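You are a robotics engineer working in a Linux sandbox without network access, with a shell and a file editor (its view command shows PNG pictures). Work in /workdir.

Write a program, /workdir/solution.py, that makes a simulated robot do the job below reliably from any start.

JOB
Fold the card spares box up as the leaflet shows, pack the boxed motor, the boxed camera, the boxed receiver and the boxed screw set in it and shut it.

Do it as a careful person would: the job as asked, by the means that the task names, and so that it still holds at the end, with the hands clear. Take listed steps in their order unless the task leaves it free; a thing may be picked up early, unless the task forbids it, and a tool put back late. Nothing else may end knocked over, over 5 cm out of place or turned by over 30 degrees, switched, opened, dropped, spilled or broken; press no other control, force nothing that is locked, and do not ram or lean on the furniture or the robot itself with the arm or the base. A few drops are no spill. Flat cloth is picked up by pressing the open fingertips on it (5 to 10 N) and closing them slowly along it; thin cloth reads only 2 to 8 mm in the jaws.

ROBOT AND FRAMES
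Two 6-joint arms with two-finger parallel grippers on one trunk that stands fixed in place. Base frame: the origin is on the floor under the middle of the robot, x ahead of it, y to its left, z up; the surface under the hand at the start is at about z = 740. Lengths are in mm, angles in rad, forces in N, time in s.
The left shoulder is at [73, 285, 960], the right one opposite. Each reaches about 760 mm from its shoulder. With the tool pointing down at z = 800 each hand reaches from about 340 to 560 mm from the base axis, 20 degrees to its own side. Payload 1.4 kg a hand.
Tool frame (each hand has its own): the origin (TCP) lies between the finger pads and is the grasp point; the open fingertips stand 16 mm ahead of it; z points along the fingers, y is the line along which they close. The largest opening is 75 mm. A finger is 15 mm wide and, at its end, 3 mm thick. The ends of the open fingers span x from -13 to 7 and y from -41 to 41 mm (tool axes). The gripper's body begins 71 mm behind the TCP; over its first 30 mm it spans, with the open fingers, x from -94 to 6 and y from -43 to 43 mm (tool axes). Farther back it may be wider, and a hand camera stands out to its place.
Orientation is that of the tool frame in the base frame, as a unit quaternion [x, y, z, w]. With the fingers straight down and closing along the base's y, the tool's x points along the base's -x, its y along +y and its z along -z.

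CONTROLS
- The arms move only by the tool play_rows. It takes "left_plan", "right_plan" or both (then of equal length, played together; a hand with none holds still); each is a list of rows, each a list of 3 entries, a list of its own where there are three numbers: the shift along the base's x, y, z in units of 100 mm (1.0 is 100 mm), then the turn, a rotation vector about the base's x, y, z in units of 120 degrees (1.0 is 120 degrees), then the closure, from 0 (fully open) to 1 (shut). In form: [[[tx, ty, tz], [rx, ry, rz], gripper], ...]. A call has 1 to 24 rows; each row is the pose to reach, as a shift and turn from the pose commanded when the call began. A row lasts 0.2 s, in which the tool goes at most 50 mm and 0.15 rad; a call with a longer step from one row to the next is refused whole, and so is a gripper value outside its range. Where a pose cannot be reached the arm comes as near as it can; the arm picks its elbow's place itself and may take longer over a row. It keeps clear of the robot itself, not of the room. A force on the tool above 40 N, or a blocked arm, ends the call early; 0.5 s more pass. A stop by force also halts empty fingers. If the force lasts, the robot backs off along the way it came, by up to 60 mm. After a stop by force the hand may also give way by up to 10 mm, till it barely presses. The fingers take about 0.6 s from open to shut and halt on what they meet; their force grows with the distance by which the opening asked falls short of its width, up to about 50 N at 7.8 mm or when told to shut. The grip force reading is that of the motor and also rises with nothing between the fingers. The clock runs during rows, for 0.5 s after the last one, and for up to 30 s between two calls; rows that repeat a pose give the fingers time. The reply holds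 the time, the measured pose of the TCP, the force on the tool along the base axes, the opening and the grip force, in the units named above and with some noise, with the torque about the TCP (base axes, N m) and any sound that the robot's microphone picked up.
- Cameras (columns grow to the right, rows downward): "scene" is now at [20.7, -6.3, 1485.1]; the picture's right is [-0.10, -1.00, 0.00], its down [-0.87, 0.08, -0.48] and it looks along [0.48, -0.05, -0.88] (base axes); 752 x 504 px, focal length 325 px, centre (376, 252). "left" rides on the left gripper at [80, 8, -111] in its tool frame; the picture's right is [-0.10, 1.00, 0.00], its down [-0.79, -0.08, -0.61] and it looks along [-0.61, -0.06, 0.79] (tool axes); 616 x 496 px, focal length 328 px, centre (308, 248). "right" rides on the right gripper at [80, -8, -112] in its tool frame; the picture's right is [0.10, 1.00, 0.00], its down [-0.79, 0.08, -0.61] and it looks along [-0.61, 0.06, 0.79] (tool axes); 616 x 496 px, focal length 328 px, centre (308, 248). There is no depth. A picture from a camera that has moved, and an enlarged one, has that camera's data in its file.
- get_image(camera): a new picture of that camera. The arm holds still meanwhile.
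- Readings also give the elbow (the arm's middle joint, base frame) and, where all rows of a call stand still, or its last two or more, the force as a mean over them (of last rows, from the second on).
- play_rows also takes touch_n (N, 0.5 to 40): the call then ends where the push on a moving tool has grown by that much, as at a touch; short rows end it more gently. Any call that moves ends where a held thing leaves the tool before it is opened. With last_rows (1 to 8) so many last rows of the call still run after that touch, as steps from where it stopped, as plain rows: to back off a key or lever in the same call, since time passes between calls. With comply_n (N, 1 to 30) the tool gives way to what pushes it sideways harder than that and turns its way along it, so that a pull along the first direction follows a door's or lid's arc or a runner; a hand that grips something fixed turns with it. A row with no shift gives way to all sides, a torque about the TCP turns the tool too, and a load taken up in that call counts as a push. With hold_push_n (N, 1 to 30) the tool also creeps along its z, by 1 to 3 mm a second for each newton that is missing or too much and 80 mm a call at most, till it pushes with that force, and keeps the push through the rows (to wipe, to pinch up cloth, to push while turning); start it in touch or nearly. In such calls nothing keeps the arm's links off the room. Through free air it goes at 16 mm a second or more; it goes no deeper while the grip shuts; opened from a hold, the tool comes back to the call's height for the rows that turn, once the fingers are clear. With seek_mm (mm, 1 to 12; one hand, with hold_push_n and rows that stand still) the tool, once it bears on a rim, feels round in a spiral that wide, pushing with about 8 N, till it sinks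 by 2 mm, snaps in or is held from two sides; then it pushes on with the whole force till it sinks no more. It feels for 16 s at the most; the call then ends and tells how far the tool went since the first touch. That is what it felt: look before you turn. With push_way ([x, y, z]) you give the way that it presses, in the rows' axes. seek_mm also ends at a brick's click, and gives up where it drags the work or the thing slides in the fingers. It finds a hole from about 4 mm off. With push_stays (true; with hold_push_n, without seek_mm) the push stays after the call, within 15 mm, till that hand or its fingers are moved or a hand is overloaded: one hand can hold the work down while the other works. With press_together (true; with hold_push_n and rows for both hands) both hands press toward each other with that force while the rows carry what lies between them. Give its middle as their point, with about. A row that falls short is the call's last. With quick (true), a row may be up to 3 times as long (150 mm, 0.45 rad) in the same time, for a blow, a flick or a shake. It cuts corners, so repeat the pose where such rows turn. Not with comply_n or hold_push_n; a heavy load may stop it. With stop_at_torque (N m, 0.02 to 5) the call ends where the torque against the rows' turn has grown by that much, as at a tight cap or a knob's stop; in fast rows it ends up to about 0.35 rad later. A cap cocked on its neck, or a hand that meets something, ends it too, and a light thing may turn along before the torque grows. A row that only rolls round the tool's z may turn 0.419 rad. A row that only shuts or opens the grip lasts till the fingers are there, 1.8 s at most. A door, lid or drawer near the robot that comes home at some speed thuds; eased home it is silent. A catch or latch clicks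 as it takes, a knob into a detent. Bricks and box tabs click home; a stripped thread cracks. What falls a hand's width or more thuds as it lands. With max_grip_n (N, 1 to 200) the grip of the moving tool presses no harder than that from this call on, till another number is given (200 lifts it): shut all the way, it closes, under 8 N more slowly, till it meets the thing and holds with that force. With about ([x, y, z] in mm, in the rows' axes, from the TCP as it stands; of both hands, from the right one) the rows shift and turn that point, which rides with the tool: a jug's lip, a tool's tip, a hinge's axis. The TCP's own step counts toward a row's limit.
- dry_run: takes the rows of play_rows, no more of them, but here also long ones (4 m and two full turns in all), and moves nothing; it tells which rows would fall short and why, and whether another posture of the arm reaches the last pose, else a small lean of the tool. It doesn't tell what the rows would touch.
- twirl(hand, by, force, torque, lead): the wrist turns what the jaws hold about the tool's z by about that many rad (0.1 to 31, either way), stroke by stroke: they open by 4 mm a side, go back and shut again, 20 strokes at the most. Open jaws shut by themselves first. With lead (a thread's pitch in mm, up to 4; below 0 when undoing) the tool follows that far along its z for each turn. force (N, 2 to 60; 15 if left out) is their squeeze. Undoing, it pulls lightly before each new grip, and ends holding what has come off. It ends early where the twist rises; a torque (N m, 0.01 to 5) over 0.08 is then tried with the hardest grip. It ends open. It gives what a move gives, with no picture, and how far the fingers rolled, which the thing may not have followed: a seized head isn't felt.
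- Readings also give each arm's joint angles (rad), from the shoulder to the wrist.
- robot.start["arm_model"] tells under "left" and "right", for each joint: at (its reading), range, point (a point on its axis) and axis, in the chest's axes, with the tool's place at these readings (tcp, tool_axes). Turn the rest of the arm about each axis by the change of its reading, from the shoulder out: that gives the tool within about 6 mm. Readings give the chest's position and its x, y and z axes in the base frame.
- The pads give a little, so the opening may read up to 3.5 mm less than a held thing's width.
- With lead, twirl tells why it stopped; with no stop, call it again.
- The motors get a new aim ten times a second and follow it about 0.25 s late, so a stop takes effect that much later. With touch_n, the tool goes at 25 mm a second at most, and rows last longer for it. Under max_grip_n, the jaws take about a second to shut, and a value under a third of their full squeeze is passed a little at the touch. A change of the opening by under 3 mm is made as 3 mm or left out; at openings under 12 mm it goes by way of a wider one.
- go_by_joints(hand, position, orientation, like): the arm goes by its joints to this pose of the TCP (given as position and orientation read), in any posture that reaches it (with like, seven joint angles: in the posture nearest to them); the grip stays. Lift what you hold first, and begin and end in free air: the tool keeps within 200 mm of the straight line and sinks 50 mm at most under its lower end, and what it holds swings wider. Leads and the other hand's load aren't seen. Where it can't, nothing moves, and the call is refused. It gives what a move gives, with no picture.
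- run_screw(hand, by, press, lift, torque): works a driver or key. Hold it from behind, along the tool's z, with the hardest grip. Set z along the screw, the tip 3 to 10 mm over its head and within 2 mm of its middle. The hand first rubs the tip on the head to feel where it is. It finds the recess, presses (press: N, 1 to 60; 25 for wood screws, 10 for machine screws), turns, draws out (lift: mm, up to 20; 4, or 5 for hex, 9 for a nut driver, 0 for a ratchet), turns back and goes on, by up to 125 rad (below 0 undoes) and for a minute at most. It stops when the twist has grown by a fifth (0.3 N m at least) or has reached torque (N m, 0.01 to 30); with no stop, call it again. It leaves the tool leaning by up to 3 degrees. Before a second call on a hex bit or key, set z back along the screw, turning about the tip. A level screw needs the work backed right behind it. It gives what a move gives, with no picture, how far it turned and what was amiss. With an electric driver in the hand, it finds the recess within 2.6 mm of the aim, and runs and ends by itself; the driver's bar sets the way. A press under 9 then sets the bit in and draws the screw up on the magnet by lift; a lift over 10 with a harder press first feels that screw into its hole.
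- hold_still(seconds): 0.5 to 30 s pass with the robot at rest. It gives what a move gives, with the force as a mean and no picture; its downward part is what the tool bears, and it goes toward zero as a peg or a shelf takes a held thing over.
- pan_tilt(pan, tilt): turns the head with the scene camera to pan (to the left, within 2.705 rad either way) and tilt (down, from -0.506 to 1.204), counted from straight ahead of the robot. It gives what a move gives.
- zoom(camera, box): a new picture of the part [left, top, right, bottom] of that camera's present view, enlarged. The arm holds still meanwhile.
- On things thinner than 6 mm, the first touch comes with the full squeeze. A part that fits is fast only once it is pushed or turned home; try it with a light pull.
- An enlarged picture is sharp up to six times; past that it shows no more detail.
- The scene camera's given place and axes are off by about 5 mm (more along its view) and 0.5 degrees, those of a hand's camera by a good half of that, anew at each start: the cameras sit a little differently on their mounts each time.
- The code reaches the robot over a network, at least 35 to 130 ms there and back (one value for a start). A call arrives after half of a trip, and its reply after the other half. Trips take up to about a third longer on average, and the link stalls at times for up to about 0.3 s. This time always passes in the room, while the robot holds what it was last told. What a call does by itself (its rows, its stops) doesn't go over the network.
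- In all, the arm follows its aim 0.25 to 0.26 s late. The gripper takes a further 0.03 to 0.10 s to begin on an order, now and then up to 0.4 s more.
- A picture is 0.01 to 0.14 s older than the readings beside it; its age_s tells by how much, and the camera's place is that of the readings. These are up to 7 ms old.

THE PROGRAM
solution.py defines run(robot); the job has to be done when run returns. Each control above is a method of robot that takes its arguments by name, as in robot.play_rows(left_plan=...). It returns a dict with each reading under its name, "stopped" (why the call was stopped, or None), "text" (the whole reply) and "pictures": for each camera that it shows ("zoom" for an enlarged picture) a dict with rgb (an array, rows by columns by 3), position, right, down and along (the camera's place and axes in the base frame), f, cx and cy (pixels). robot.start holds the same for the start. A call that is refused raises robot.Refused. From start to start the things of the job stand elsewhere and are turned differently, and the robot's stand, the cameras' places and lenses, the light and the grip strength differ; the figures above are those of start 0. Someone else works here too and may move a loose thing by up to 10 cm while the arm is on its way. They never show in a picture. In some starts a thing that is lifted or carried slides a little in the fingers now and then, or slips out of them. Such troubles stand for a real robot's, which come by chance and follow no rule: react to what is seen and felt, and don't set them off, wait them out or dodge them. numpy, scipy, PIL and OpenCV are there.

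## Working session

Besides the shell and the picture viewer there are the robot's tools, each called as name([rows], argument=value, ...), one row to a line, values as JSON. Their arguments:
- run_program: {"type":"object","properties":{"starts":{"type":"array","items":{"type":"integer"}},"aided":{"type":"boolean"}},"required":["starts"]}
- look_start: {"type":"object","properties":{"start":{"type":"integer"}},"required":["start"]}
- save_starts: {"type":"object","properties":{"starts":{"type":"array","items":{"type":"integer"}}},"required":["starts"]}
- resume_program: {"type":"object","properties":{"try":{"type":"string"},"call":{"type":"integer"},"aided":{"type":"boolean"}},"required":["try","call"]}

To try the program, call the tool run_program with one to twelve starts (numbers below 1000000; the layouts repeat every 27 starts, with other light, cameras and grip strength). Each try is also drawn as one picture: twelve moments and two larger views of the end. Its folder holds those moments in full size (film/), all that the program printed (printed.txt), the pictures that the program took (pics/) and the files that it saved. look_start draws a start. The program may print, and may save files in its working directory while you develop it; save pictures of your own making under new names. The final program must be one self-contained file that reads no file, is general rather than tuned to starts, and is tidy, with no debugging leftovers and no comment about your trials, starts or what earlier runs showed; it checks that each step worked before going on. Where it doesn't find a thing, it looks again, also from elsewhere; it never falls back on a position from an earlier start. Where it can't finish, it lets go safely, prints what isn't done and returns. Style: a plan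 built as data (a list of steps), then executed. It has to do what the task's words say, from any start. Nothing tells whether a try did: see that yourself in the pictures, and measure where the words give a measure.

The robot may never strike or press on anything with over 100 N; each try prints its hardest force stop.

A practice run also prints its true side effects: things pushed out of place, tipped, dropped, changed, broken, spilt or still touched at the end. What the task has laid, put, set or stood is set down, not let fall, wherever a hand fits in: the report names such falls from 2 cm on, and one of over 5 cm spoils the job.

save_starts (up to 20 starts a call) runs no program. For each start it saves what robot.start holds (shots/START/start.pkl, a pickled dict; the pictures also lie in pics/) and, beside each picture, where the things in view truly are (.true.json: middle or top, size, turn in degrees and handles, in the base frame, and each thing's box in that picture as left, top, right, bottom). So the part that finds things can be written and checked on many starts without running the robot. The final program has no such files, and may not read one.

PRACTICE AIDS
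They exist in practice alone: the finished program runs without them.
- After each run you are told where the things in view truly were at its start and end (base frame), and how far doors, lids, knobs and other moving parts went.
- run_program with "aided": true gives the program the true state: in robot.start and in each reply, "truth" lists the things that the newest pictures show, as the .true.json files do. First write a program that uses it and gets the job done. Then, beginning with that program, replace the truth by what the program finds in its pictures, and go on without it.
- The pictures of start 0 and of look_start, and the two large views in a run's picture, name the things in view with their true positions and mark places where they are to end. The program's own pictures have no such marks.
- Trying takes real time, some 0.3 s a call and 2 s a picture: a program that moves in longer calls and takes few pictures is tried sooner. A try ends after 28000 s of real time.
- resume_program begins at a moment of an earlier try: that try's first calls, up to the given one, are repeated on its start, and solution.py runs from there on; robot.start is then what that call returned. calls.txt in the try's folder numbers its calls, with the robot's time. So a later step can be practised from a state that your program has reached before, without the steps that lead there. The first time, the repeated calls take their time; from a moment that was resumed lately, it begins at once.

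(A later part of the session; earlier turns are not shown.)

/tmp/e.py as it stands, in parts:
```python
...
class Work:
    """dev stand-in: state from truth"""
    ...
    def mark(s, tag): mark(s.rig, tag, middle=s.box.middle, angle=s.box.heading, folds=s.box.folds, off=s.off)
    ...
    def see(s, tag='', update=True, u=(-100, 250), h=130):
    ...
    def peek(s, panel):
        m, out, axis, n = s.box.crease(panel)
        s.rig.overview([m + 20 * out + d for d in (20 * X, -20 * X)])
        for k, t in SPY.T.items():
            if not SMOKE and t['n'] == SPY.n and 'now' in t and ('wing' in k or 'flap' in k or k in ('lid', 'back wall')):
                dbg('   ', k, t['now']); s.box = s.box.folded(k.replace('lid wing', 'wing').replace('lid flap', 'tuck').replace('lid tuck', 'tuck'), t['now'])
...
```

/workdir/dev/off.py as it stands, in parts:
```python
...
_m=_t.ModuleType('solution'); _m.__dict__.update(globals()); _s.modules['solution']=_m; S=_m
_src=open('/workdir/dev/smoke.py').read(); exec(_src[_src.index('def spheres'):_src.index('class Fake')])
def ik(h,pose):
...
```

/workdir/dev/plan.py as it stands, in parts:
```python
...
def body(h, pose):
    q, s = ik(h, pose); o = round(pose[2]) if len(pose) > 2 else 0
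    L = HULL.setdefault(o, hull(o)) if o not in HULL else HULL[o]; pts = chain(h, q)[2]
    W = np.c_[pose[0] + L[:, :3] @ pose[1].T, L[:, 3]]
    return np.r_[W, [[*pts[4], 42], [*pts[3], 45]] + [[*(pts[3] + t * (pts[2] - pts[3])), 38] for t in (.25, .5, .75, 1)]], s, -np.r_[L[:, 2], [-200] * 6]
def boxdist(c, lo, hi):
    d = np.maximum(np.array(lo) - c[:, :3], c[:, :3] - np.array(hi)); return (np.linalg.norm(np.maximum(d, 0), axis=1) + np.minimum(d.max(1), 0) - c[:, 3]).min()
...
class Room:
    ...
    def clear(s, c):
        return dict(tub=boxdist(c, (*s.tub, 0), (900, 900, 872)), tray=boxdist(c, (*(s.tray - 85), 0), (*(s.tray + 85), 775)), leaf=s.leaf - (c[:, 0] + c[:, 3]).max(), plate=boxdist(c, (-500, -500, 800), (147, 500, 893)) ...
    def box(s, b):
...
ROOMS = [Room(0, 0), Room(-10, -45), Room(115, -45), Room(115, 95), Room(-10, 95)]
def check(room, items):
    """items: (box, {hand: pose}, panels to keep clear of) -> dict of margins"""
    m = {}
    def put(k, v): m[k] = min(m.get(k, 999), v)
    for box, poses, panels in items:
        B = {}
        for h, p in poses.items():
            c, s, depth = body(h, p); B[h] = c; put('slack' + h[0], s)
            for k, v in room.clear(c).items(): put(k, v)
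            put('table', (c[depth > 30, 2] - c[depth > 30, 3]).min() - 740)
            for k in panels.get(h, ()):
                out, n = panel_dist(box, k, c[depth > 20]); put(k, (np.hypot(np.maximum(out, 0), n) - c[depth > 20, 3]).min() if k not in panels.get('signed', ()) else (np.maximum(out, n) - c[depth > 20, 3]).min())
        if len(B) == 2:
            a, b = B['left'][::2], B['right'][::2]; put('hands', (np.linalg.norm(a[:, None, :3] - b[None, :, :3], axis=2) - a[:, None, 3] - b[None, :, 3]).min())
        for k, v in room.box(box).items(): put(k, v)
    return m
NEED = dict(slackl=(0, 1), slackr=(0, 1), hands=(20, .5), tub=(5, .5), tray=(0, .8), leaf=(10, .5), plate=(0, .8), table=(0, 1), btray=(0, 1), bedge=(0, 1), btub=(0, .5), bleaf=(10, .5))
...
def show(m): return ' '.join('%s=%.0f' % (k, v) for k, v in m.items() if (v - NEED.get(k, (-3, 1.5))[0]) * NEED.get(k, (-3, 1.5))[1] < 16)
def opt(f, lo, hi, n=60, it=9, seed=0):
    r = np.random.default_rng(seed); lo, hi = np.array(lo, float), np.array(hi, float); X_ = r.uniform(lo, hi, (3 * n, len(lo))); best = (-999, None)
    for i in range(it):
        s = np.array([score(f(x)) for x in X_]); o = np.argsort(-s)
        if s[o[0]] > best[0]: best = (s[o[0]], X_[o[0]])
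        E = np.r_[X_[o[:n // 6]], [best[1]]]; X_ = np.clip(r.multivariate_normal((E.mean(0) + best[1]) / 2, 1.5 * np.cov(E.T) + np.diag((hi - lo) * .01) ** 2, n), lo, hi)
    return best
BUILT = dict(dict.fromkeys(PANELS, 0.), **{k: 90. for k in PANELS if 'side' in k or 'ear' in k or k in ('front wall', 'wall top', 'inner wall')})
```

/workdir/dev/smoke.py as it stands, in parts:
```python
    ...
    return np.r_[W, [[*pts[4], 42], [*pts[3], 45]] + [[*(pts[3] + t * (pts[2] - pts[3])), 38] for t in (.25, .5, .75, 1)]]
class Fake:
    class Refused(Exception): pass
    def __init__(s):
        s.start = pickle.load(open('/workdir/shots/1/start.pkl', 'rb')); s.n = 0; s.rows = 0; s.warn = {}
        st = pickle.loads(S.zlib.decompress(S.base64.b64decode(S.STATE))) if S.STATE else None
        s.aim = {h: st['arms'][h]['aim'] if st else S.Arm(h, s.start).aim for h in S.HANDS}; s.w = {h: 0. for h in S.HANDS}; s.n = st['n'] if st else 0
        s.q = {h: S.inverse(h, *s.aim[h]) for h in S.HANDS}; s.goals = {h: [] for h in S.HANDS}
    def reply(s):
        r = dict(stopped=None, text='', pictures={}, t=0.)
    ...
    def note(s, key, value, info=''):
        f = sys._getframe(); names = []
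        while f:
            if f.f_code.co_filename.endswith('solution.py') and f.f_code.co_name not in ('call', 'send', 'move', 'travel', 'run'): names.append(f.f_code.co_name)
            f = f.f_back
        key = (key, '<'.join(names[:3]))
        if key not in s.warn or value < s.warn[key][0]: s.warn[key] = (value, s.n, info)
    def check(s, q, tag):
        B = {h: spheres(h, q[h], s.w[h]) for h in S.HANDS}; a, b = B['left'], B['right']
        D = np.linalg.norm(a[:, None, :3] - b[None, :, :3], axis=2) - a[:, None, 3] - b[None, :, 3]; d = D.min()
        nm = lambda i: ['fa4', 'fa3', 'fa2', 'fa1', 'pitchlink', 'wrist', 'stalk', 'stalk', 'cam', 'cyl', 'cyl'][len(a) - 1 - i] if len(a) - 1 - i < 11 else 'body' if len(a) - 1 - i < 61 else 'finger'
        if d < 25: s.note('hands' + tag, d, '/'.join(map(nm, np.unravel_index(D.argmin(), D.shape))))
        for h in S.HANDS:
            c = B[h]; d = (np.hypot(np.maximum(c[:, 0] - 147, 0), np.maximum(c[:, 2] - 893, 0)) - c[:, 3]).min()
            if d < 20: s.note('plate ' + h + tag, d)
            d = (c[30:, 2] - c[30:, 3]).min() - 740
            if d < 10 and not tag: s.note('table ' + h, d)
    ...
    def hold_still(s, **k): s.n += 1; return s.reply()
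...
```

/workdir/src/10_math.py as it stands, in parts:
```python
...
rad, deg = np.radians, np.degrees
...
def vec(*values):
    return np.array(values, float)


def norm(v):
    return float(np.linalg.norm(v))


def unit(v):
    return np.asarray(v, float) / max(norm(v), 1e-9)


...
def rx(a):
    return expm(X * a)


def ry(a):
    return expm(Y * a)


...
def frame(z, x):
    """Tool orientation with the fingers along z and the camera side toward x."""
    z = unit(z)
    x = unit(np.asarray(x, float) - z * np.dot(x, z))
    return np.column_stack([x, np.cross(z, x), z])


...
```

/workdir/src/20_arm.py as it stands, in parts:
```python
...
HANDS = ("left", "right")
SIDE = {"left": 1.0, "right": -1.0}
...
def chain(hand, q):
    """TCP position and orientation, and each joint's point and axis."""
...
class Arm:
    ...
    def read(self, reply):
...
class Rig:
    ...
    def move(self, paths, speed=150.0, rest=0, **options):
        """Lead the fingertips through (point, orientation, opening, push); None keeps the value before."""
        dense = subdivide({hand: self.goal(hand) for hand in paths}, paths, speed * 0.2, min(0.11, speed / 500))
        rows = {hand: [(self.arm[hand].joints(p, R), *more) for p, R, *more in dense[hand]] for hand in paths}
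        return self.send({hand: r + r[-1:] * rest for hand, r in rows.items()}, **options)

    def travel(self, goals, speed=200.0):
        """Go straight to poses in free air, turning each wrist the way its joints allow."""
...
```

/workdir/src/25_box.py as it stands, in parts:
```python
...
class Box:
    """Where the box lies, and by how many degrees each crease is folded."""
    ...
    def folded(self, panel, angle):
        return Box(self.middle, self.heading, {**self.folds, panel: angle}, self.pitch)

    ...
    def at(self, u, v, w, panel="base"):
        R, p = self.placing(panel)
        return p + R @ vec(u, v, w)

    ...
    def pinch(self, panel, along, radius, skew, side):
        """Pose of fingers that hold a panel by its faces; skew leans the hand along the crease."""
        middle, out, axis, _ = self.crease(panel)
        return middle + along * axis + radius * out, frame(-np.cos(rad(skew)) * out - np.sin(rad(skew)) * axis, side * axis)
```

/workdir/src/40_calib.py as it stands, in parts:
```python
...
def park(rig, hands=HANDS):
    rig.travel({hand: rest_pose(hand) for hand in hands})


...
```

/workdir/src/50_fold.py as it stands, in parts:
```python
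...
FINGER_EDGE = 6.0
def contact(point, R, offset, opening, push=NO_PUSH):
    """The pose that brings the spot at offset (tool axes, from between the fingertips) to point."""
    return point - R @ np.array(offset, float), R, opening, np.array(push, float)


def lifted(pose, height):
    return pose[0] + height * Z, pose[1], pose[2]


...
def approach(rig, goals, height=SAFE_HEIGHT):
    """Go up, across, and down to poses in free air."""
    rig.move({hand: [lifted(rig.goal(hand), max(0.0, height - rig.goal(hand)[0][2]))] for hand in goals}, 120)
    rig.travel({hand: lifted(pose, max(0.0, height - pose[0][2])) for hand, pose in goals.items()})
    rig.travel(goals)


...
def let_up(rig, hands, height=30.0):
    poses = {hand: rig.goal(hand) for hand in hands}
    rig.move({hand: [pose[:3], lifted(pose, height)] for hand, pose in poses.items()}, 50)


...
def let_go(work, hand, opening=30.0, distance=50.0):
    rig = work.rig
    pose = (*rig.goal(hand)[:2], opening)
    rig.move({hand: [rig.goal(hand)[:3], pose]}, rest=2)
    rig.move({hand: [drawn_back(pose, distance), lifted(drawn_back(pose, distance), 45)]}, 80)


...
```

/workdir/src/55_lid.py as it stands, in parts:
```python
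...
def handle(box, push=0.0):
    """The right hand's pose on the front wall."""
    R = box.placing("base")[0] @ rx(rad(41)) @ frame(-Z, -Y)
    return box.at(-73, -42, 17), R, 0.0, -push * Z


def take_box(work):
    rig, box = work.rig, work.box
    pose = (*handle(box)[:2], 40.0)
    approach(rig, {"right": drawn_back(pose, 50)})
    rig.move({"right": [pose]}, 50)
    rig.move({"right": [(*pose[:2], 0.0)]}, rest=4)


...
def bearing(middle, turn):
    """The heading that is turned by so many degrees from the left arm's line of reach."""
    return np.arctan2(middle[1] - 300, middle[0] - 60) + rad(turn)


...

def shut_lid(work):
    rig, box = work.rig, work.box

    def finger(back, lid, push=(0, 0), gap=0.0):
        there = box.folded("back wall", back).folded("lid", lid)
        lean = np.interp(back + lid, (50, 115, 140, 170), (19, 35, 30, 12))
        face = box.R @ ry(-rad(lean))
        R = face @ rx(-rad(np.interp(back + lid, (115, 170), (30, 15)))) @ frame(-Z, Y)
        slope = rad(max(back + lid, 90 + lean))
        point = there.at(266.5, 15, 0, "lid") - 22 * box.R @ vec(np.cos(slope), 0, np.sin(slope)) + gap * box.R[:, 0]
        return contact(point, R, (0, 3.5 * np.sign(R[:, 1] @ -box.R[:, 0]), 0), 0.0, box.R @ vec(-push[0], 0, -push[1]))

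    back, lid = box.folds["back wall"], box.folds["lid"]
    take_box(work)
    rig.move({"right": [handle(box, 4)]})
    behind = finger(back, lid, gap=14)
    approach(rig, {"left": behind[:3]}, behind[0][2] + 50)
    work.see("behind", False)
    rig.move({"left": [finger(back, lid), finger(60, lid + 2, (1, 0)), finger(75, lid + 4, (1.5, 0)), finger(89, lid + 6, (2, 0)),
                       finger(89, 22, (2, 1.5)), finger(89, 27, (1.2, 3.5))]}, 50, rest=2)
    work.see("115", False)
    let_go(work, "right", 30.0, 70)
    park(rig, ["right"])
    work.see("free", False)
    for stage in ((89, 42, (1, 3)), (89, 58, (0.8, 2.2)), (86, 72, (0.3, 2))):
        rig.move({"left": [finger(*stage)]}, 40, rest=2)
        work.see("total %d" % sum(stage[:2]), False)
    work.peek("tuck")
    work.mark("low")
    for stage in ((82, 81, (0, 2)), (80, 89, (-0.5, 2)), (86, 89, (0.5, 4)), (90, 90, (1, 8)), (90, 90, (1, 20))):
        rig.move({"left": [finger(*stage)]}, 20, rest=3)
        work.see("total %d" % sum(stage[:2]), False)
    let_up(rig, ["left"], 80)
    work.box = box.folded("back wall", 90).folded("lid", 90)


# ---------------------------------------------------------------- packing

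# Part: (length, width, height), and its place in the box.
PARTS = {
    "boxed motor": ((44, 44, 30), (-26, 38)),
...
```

View /workdir/pics/m.png

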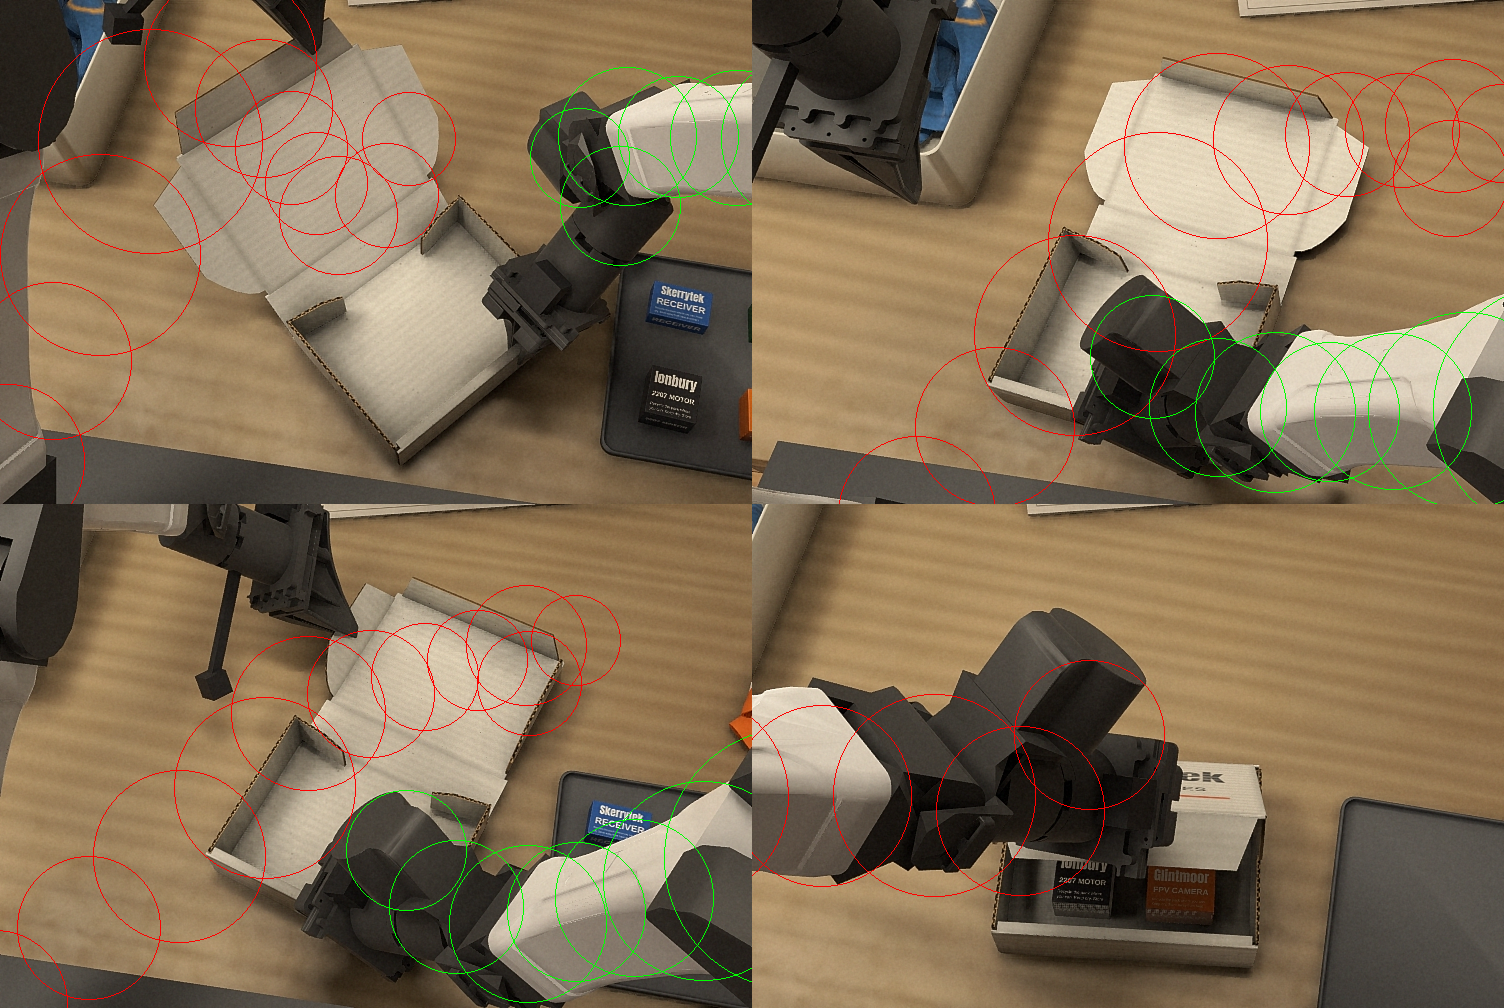

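```bash
cd /workdir; python3 - <<'EOF'
s=open('dev/smoke.py').read()
a=s.index("    return np.r_[W, [[*pts[4], 42]"); b=s.index('class Fake')
s=s[:a]+'''    return np.r_[W, links(h, q)]
def links(h, q):
    p, R, pts, ax = S.chain(h, q); sh, el, fa, wr = pts[1:5]; f = S.unit(fa - el)
    R2 = np.column_stack([f, ax[1], np.cross(f, ax[1])]) @ S.ry(np.arctan2(60, 245))
    L = [(wr, 42), (wr + 60 * S.SIDE[h] * ax[4], 38), (fa, 46)] + [(el + R2 @ S.vec(x, 0, 60), r) for x, r in ((180, 36), (120, 36), (65, 40), (10, 45))] + [(sh + t * (el - sh), r) for t, r in ((1, 56), (.75, 52), (.5, 42))]
    return np.array([[*a, r] for a, r in L])
'''+s[b:]
s=s.replace("['fa4', 'fa3', 'fa2', 'fa1', 'pitchlink', 'wrist', 'stalk', 'stalk', 'cam', 'cyl', 'cyl'][len(a) - 1 - i] if len(a) - 1 - i < 11 else 'body' if len(a) - 1 - i < 61","['upper', 'elbow', 'elbow', 'fa4', 'fa3', 'fa2', 'fa1', 'pitchlink', 'motor', 'wrist', 'stalk', 'stalk', 'cam', 'cyl', 'cyl'][len(a) - 1 - i] if len(a) - 1 - i < 15 else 'body' if len(a) - 1 - i < 65")
s=s.replace("c = B[h]; d = (np.hypot","c = B[h][:-3]; d = (np.hypot")
s=s.replace("            d = (c[30:, 2]","            d = np.maximum([388, 398, 0] - c[:, :3], c[:, :3] - [900, 900, 872]); d = (np.linalg.norm(np.maximum(d, 0), axis=1) - c[:, 3]).min()\n            if d < 20 and not tag: s.note('tub ' + h, d)\n            d = (c[30:, 2]")
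open('dev/smoke.py','w').write(s)
s=open('dev/plan.py').read()
a=s.index("    return np.r_[W, [[*pts[4], 42]"); b=s.index('def boxdist')
s=s[:a]+"    return np.r_[W, links(h, q)], s, -np.r_[L[:, 2], [-200] * 10]\n"+s[b:]
s=s.replace("a, b = B['left'][::2], B['right'][::2]","a, b = (np.r_[B[h][:-15:3], B[h][-15:]] for h in HANDS)").replace("plate=boxdist(c, (","plate=boxdist(c[:-3], (")
open('dev/plan.py','w').write(s)
s=open('/workdir/src/55_lid.py').read()
a=s.index('def shut_lid'); b=s.index('# ---------------------------------------------------------------- packing')
s=s[:a]+'''def shut_lid(work):
    rig, box = work.rig, work.box

    def finger(back, lid, push=(0, 0), gap=0.0):
        there = box.folded("back wall", back).folded("lid", lid)
        lean = np.interp(back + lid, (50, 115, 135, 155), (19, 35, 25, 3))
        R = box.R @ ry(-rad(lean)) @ rx(-rad(33)) @ frame(-Z, Y)
        slope = rad(max(back + lid, 90 + lean))
        point = there.at(266.5, 30, 0, "lid") - 22 * box.R @ vec(np.cos(slope), 0, np.sin(slope)) + gap * box.R[:, 0]
        spot = (FINGER_EDGE, 3.5 * np.sign(R[:, 1] @ -box.R[:, 0]), 0)
        return contact(point, R, spot, 0.0, box.R @ vec(-push[0], 0, -push[1]))

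    def guide(u, w, force=0.0):
        R = box.R @ ry(-rad(27)) @ rx(rad(38)) @ frame(-Z, -Y)
        return contact(box.at(u, -55, w), R, (0, 3 * np.sign(R[:, 1] @ box.R[:, 0]), 0), 0.0, force * box.R[:, 0])

    back, lid = box.folds["back wall"], box.folds["lid"]
    take_box(work)
    rig.move({"right": [handle(box, 4)]})
    behind = finger(back, lid, gap=14)
    approach(rig, {"left": behind[:3]}, behind[0][2] + 50)
    rig.move({"left": [finger(back, lid), finger(60, lid + 2, (1, 0)), finger(75, lid + 4, (1.5, 0)), finger(90, lid + 4, (2, 0.5)),
                       finger(90, 20, (1.2, 2))]}, 50, rest=2)
    work.see("110", False)
    let_go(work, "right", 24.0, 70)
    rig.travel({"right": lifted(guide(-110, 80), 20)})
    work.see("free", False)
    for stage in ((90, 30, (1, 3)), (90, 44, (1, 3)), (90, 58, (0.8, 2.2)), (90, 67, (0.6, 2))):
        rig.move({"left": [finger(*stage)]}, 40, rest=2)
        work.see("total %d" % sum(stage[:2]), False)
    work.mark("low")
    rig.move({"right": [guide(-90, 79), guide(-59, 79, 1.5)], "left": [finger(90, 67, (0.6, 2)), finger(88, 69, (1.2, 2))]}, 25, rest=3)
    work.see("guided", False)
    rig.move({"right": [guide(-62, 60, 1.5)], "left": [finger(88, 79, (1.2, 3.5))]}, 20, rest=3)
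    work.see("in", False)
    rig.move({"right": [guide(-90, 75), lifted(guide(-110, 80), 20)]}, 50)
    work.mark("in")
    for stage in ((90, 85, (0.5, 4)), (90, 90, (1, 8)), (90, 90, (1, 20))):
        rig.move({"left": [finger(*stage)]}, 20, rest=3)
        work.see("total %d" % sum(stage[:2]), False)
    let_up(rig, ["left"], 80)
    work.box = box.folded("back wall", 90).folded("lid", 90)


'''+s[b:]
open('/workdir/src/55_lid.py','w').write(s)
EOF
cat > dev/e3.py <<'EOF'
def experiment(rig, st):
    ONLY[:] = ['back wall', 'lid', 'wing', 'tuck']
    w = Work(rig, st)
    shut_lid(w); park(rig); w.see('shut'); rig.robot.hold_still(seconds=20); w.see('shut', True, (-60, 60), 50); w.peek('tuck'); w.mark('shut')
EOF
dev/go dev/e3.py 041 packed
```

```text
plate right 17 call 498 shut_lid<experiment 
plate right aim 11 call 484 shut_lid<experiment 
plate right 17 call 505 let_up<shut_lid<experiment 
plate right aim 19 call 505 let_up<shut_lid<experiment 
plate right 19 call 506 park<experiment 
plate right aim 20 call 506 park<experiment 
smoke ok 511 calls 220 rowsresume 041_start1 471
```

resume_program(try="041_start1", call=471, aided=true)

```text
start 1: the program ran to its end; ended at 1089 s after 40 calls; force stops 2, the hardest at 45 N; side effects: none; picture: runs/042_start1/film.png
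truly, at the start (base frame, mm): card spares box middle [364.0, 94.0, 741.0], turned -83.0 degrees; boxed motor middle [292.0, -143.0, 759.0], turned -96.0 degrees; card spares box inside top [366.0, 94.0, 743.0], turned -83.0 degrees; boxed camera middle [289.0, -233.0, 758.0], turned -88.0 degrees; boxed receiver middle [384.0, -148.0, 754.0], turned -96.0 degrees; boxed screw set middle [381.0, -238.0, 755.0], turned -88.0 degrees; card spares box right front ear middle [277.0, -36.0, 741.0], turned to -0.0 degrees (shut 90.0, open 0.0); card spares box front wall middle [266.0, 82.0, 741.0], turned to -0.0 degrees (shut 90.0, open 0.0); card spares box wall top middle [240.0, 79.0, 741.0], turned to -0.0 degrees (shut 90.0, open 0.0); card spares box inner wall middle [215.0, 76.0, 741.0], turned to 0.0 degrees (shut 90.0, open 0.0); card spares box right side middle [378.0, -24.0, 741.0], turned to 0.0 degrees (shut 90.0, open 0.0); card spares box left front ear middle [249.0, 200.0, 741.0], turned to -0.0 degrees (shut 90.0, open 0.0); order tray middle [337.0, -191.0, 745.0], turned -92.0 degrees; card spares box left side middle [350.0, 212.0, 741.0], turned to 0.0 degrees (shut 90.0, open 0.0); card spares box right back ear middle [476.0, -12.0, 741.0], turned to 0.0 degrees (shut 90.0, open 0.0); card spares box back wall middle [463.0, 106.0, 741.0], turned to -0.0 degrees (shut 90.0, open 0.0)
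truly, at the end (base frame, mm): card spares box middle [357.0, 71.0, 741.0], turned -85.0 degrees; boxed motor middle [330.0, 105.0, 758.0], turned -86.0 degrees; card spares box inside top [359.0, 72.0, 743.0], turned -85.0 degrees; boxed camera middle [336.0, 30.0, 757.0], turned -84.0 degrees; boxed receiver middle [387.0, 113.0, 753.0], turned -86.0 degrees; boxed screw set middle [392.0, 35.0, 754.0], turned -86.0 degrees; card spares box left lid wing middle [432.0, 171.0, 848.0], turned to 88.9 degrees (shut 90.0, open 0.0); card spares box left side middle [348.0, 168.0, 764.0], turned to 89.2 degrees (shut 90.0, open 0.0); card spares box lid flap middle [434.0, 79.0, 917.0], turned to 89.1 degrees (shut 90.0, open 0.0); card spares box left front ear middle [277.0, 133.0, 764.0], turned to 89.6 degrees (shut 90.0, open 0.0); order tray middle [337.0, -191.0, 745.0], turned -92.0 degrees; card spares box left back ear middle [423.0, 149.0, 764.0], turned to 89.3 degrees (shut 90.0, open 0.0); card spares box lid middle [458.0, 81.0, 847.0], turned to 45.4 degrees (shut 90.0, open 0.0); card spares box wall top middle [284.0, 65.0, 786.0], turned to 91.2 degrees (shut 90.0, open 0.0); landing pad middle [557.0, -363.0, 764.0], its own corners [[566.0, -369.0, 741.0], [483.0, -275.0, 750.0], [546.0, -312.0, 830.0], [661.0, -477.0, 741.0]], 19% lying open; card spares box inner wall middle [288.0, 65.0, 764.0], turned to 87.9 degrees (shut 90.0, open 0.0)
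truly, parts that move: card spares box right front ear turns from 90 (shut) to 0 (open) degrees: -0 at the start, -0 to 90 on the way, 89.6 at the end; card spares box front wall turns from 90 (shut) to 0 (open) degrees: -0 at the start, -0 to 90.5 on the way, 89.3 at the end; card spares box wall top turns from 90 (shut) to 0 (open) degrees: -0 at the start, -0 to 91.2 on the way, 91.2 at the end; card spares box inner wall turns from 90 (shut) to 0 (open) degrees: 0 at the start, 0 to 102.9 on the way, 87.9 at the end; card spares box right side turns from 90 (shut) to 0 (open) degrees: 0 at the start, 0 to 89.2 on the way, 89.2 at the end; card spares box left front ear turns from 90 (shut) to 0 (open) degrees: -0 at the start, -0 to 89.6 on the way, 89.6 at the end; card spares box left side turns from 90 (shut) to 0 (open) degrees: 0 at the start, 0 to 89.2 on the way, 89.2 at the end; card spares box right back ear turns from 90 (shut) to 0 (open) degrees: 0 at the start, 0 to 99.3 on the way, 97.6 at the end
```

```bash
cd /workdir; dev/o | cut -c1-190; python3 dev/m.py last 5 300 zoom
```

```text
== 042_start1
482 110 | box 356,68,741 -89 0  llw=89.2 lid=25.8 lf=90.1 rlw=88.5 | L [ 34.   25.5 162. ] l-31,37 o0.0 g45 F[ 3 -1  2] R [-71.2 -42.4  18.7] l-1,-41 o8.7 g60 F[ 1 -1  8]
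486 free | box 356,68,741 -89 0  llw=89.2 lid=25.7 lf=90.1 rlw=88.5 | L [ 33.8  26.1 161.6] l-31,37 o0.0 g46 F[3 0 2] R [-111.1  -56.6   98.2] l-27,-40 o0.0 g46 F[ 0 -1  2]
488 total 120 | box 356,68,741 -89 0  llw=89.2 lid=37.3 lf=90.1 rlw=88.5 | L [  8.7  28.4 145.7] l-29,36 o0.0 g45 F[ 3 -1  1] R [-110.8  -56.    98.7] l-27,-41 o0.0 g46 F[ 0 -1  2]
490 total 134 | box 354,69,741 -88 0  B=90.9 llw=89.2 lid=47.5 lf=90.1 rlw=88.5 | L [-10.   28.2 130.6] l-24,34 o0.0 g46 F[2 1 1] R [-111.   -56.1   98.5] l-27,-41 o0.0 g45 F[ 1 -1  2]
492 total 148 | box 354,69,741 -88 0  B=90.9 llw=89.2 lid=59.6 lf=90.1 rlw=88.5 | L [-24.5  28.5 111.3] l-10,32 o0.0 g45 F[-2 -1  0] R [-111.   -56.2   98.2] l-27,-41 o0.0 g45 F[0 0 2]
494 total 157 | box 354,69,741 -88 0  B=90.8 llw=89.2 lid=68.4 lf=90.0 rlw=88.5 | L [-31.6  28.3  94.3] l-3,32 o0.0 g46 F[-3  1  1] R [-111.2  -56.3   98. ] l-27,-40 o0.0 g46 F[ 1 -1  2]
MARK low call 494
496 guided | box 356,71,741 -85 0  B=90.8 llw=89.2 lid=68.8 lf=96.5 rlw=88.5 | L [-31.9  28.2  93.9] l-2,32 o0.0 g46 F[-1  1  0] R [-57.2 -52.3  83. ] l-28,-42 o0.0 g45 F[-4 -2  2]
498 in | box 357,72,741 -85 0  B=85.6 llw=89.1 lid=79.6 lf=89.5 rlw=88.4 | L [-35.2  30.5  82.1] l-3,32 o0.0 g46 F[ 1  5 15] R [-59.6 -54.2  64.3] l-29,-42 o0.0 g45 F[0 1 2]
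MARK in call 499
501 total 175 | box 357,72,741 -85 0  B=85.6 llw=89.0 lid=79.9 lf=89.2 rlw=88.4 | L [-37.5  31.3  79. ] l-4,32 o0.0 g45 F[-2  9 27] R [-111.7  -57.3  100.6] l-27,-41 o0.0 g45 F[ 1  0 -3]
  # 502 stopped in row 5 (left hand): the force on the tool passed its limit at 43 N (the readings are from after the stop); the commanded pose is now the measured one
503 total 180 | box 357,71,741 -85 0  B=85.7 llw=89.0 lid=80.0 lf=89.3 rlw=88.4 | L [-34.9  29.7  81.5] l-5,33 o0.0 g46 F[-1  1  7] R [-111.4  -57.   100.8] l-27,-41 o0.0 g46 F[ 0  0 -1]
  # 504 stopped in row 8 (left hand): the force on the tool passed its limit at 45 N (the readings are from after the stop); the commanded pose is now the measured one
505 total 180 | box 357,71,741 -85 0  B=85.7 llw=88.9 lid=80.2 lf=89.1 rlw=88.4 | L [-33.8  29.7  81.6] l-6,33 o0.2 g0 F[-1  1  6] R [-111.3  -57.1  100.8] l-27,-41 o0.0 g46 F[ 0 -1  0]
508 shut | box 357,71,741 -85 0  llw=88.9 lid=45.4 lf=89.1 | 
510 shut | box 357,71,741 -85 0  llw=88.9 lid=45.4 lf=89.1 | 
    left lid wing 88.90
    lid flap 89.10
    lid 45.40
MARK shut call 511
/workdir/runs/042_start1 15 (1500, 603)
```

View /workdir/pics/m.png

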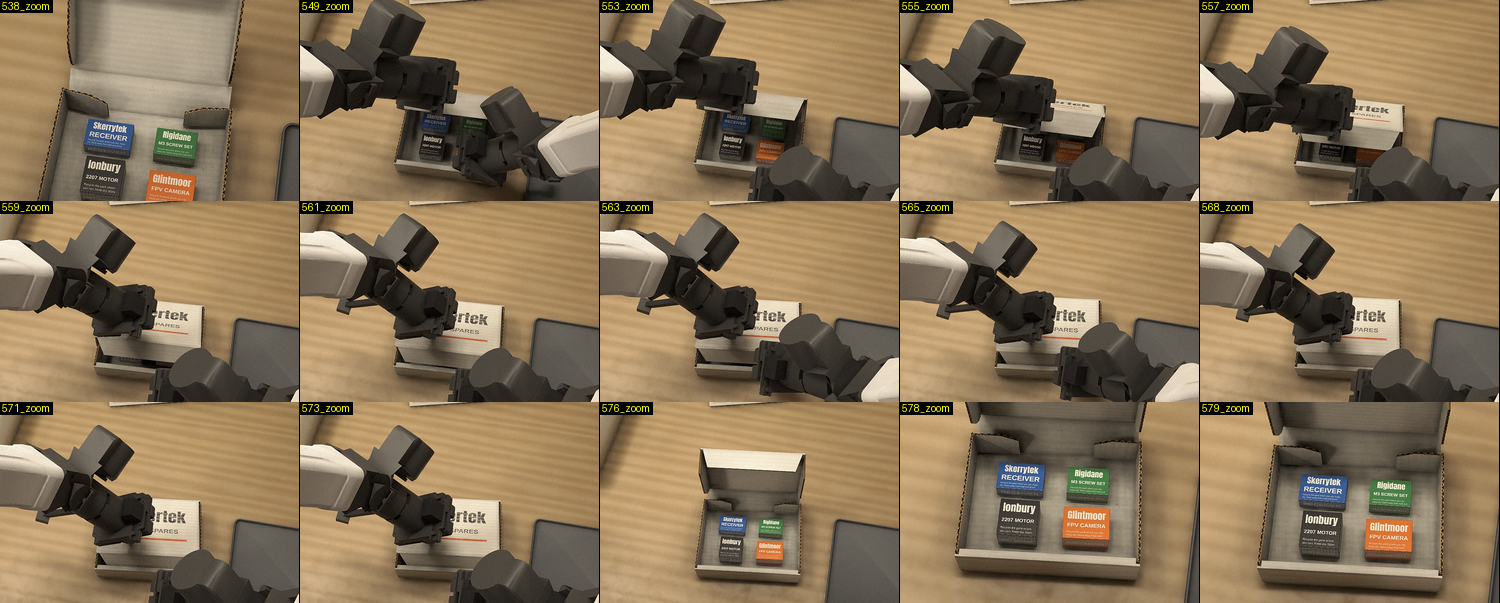

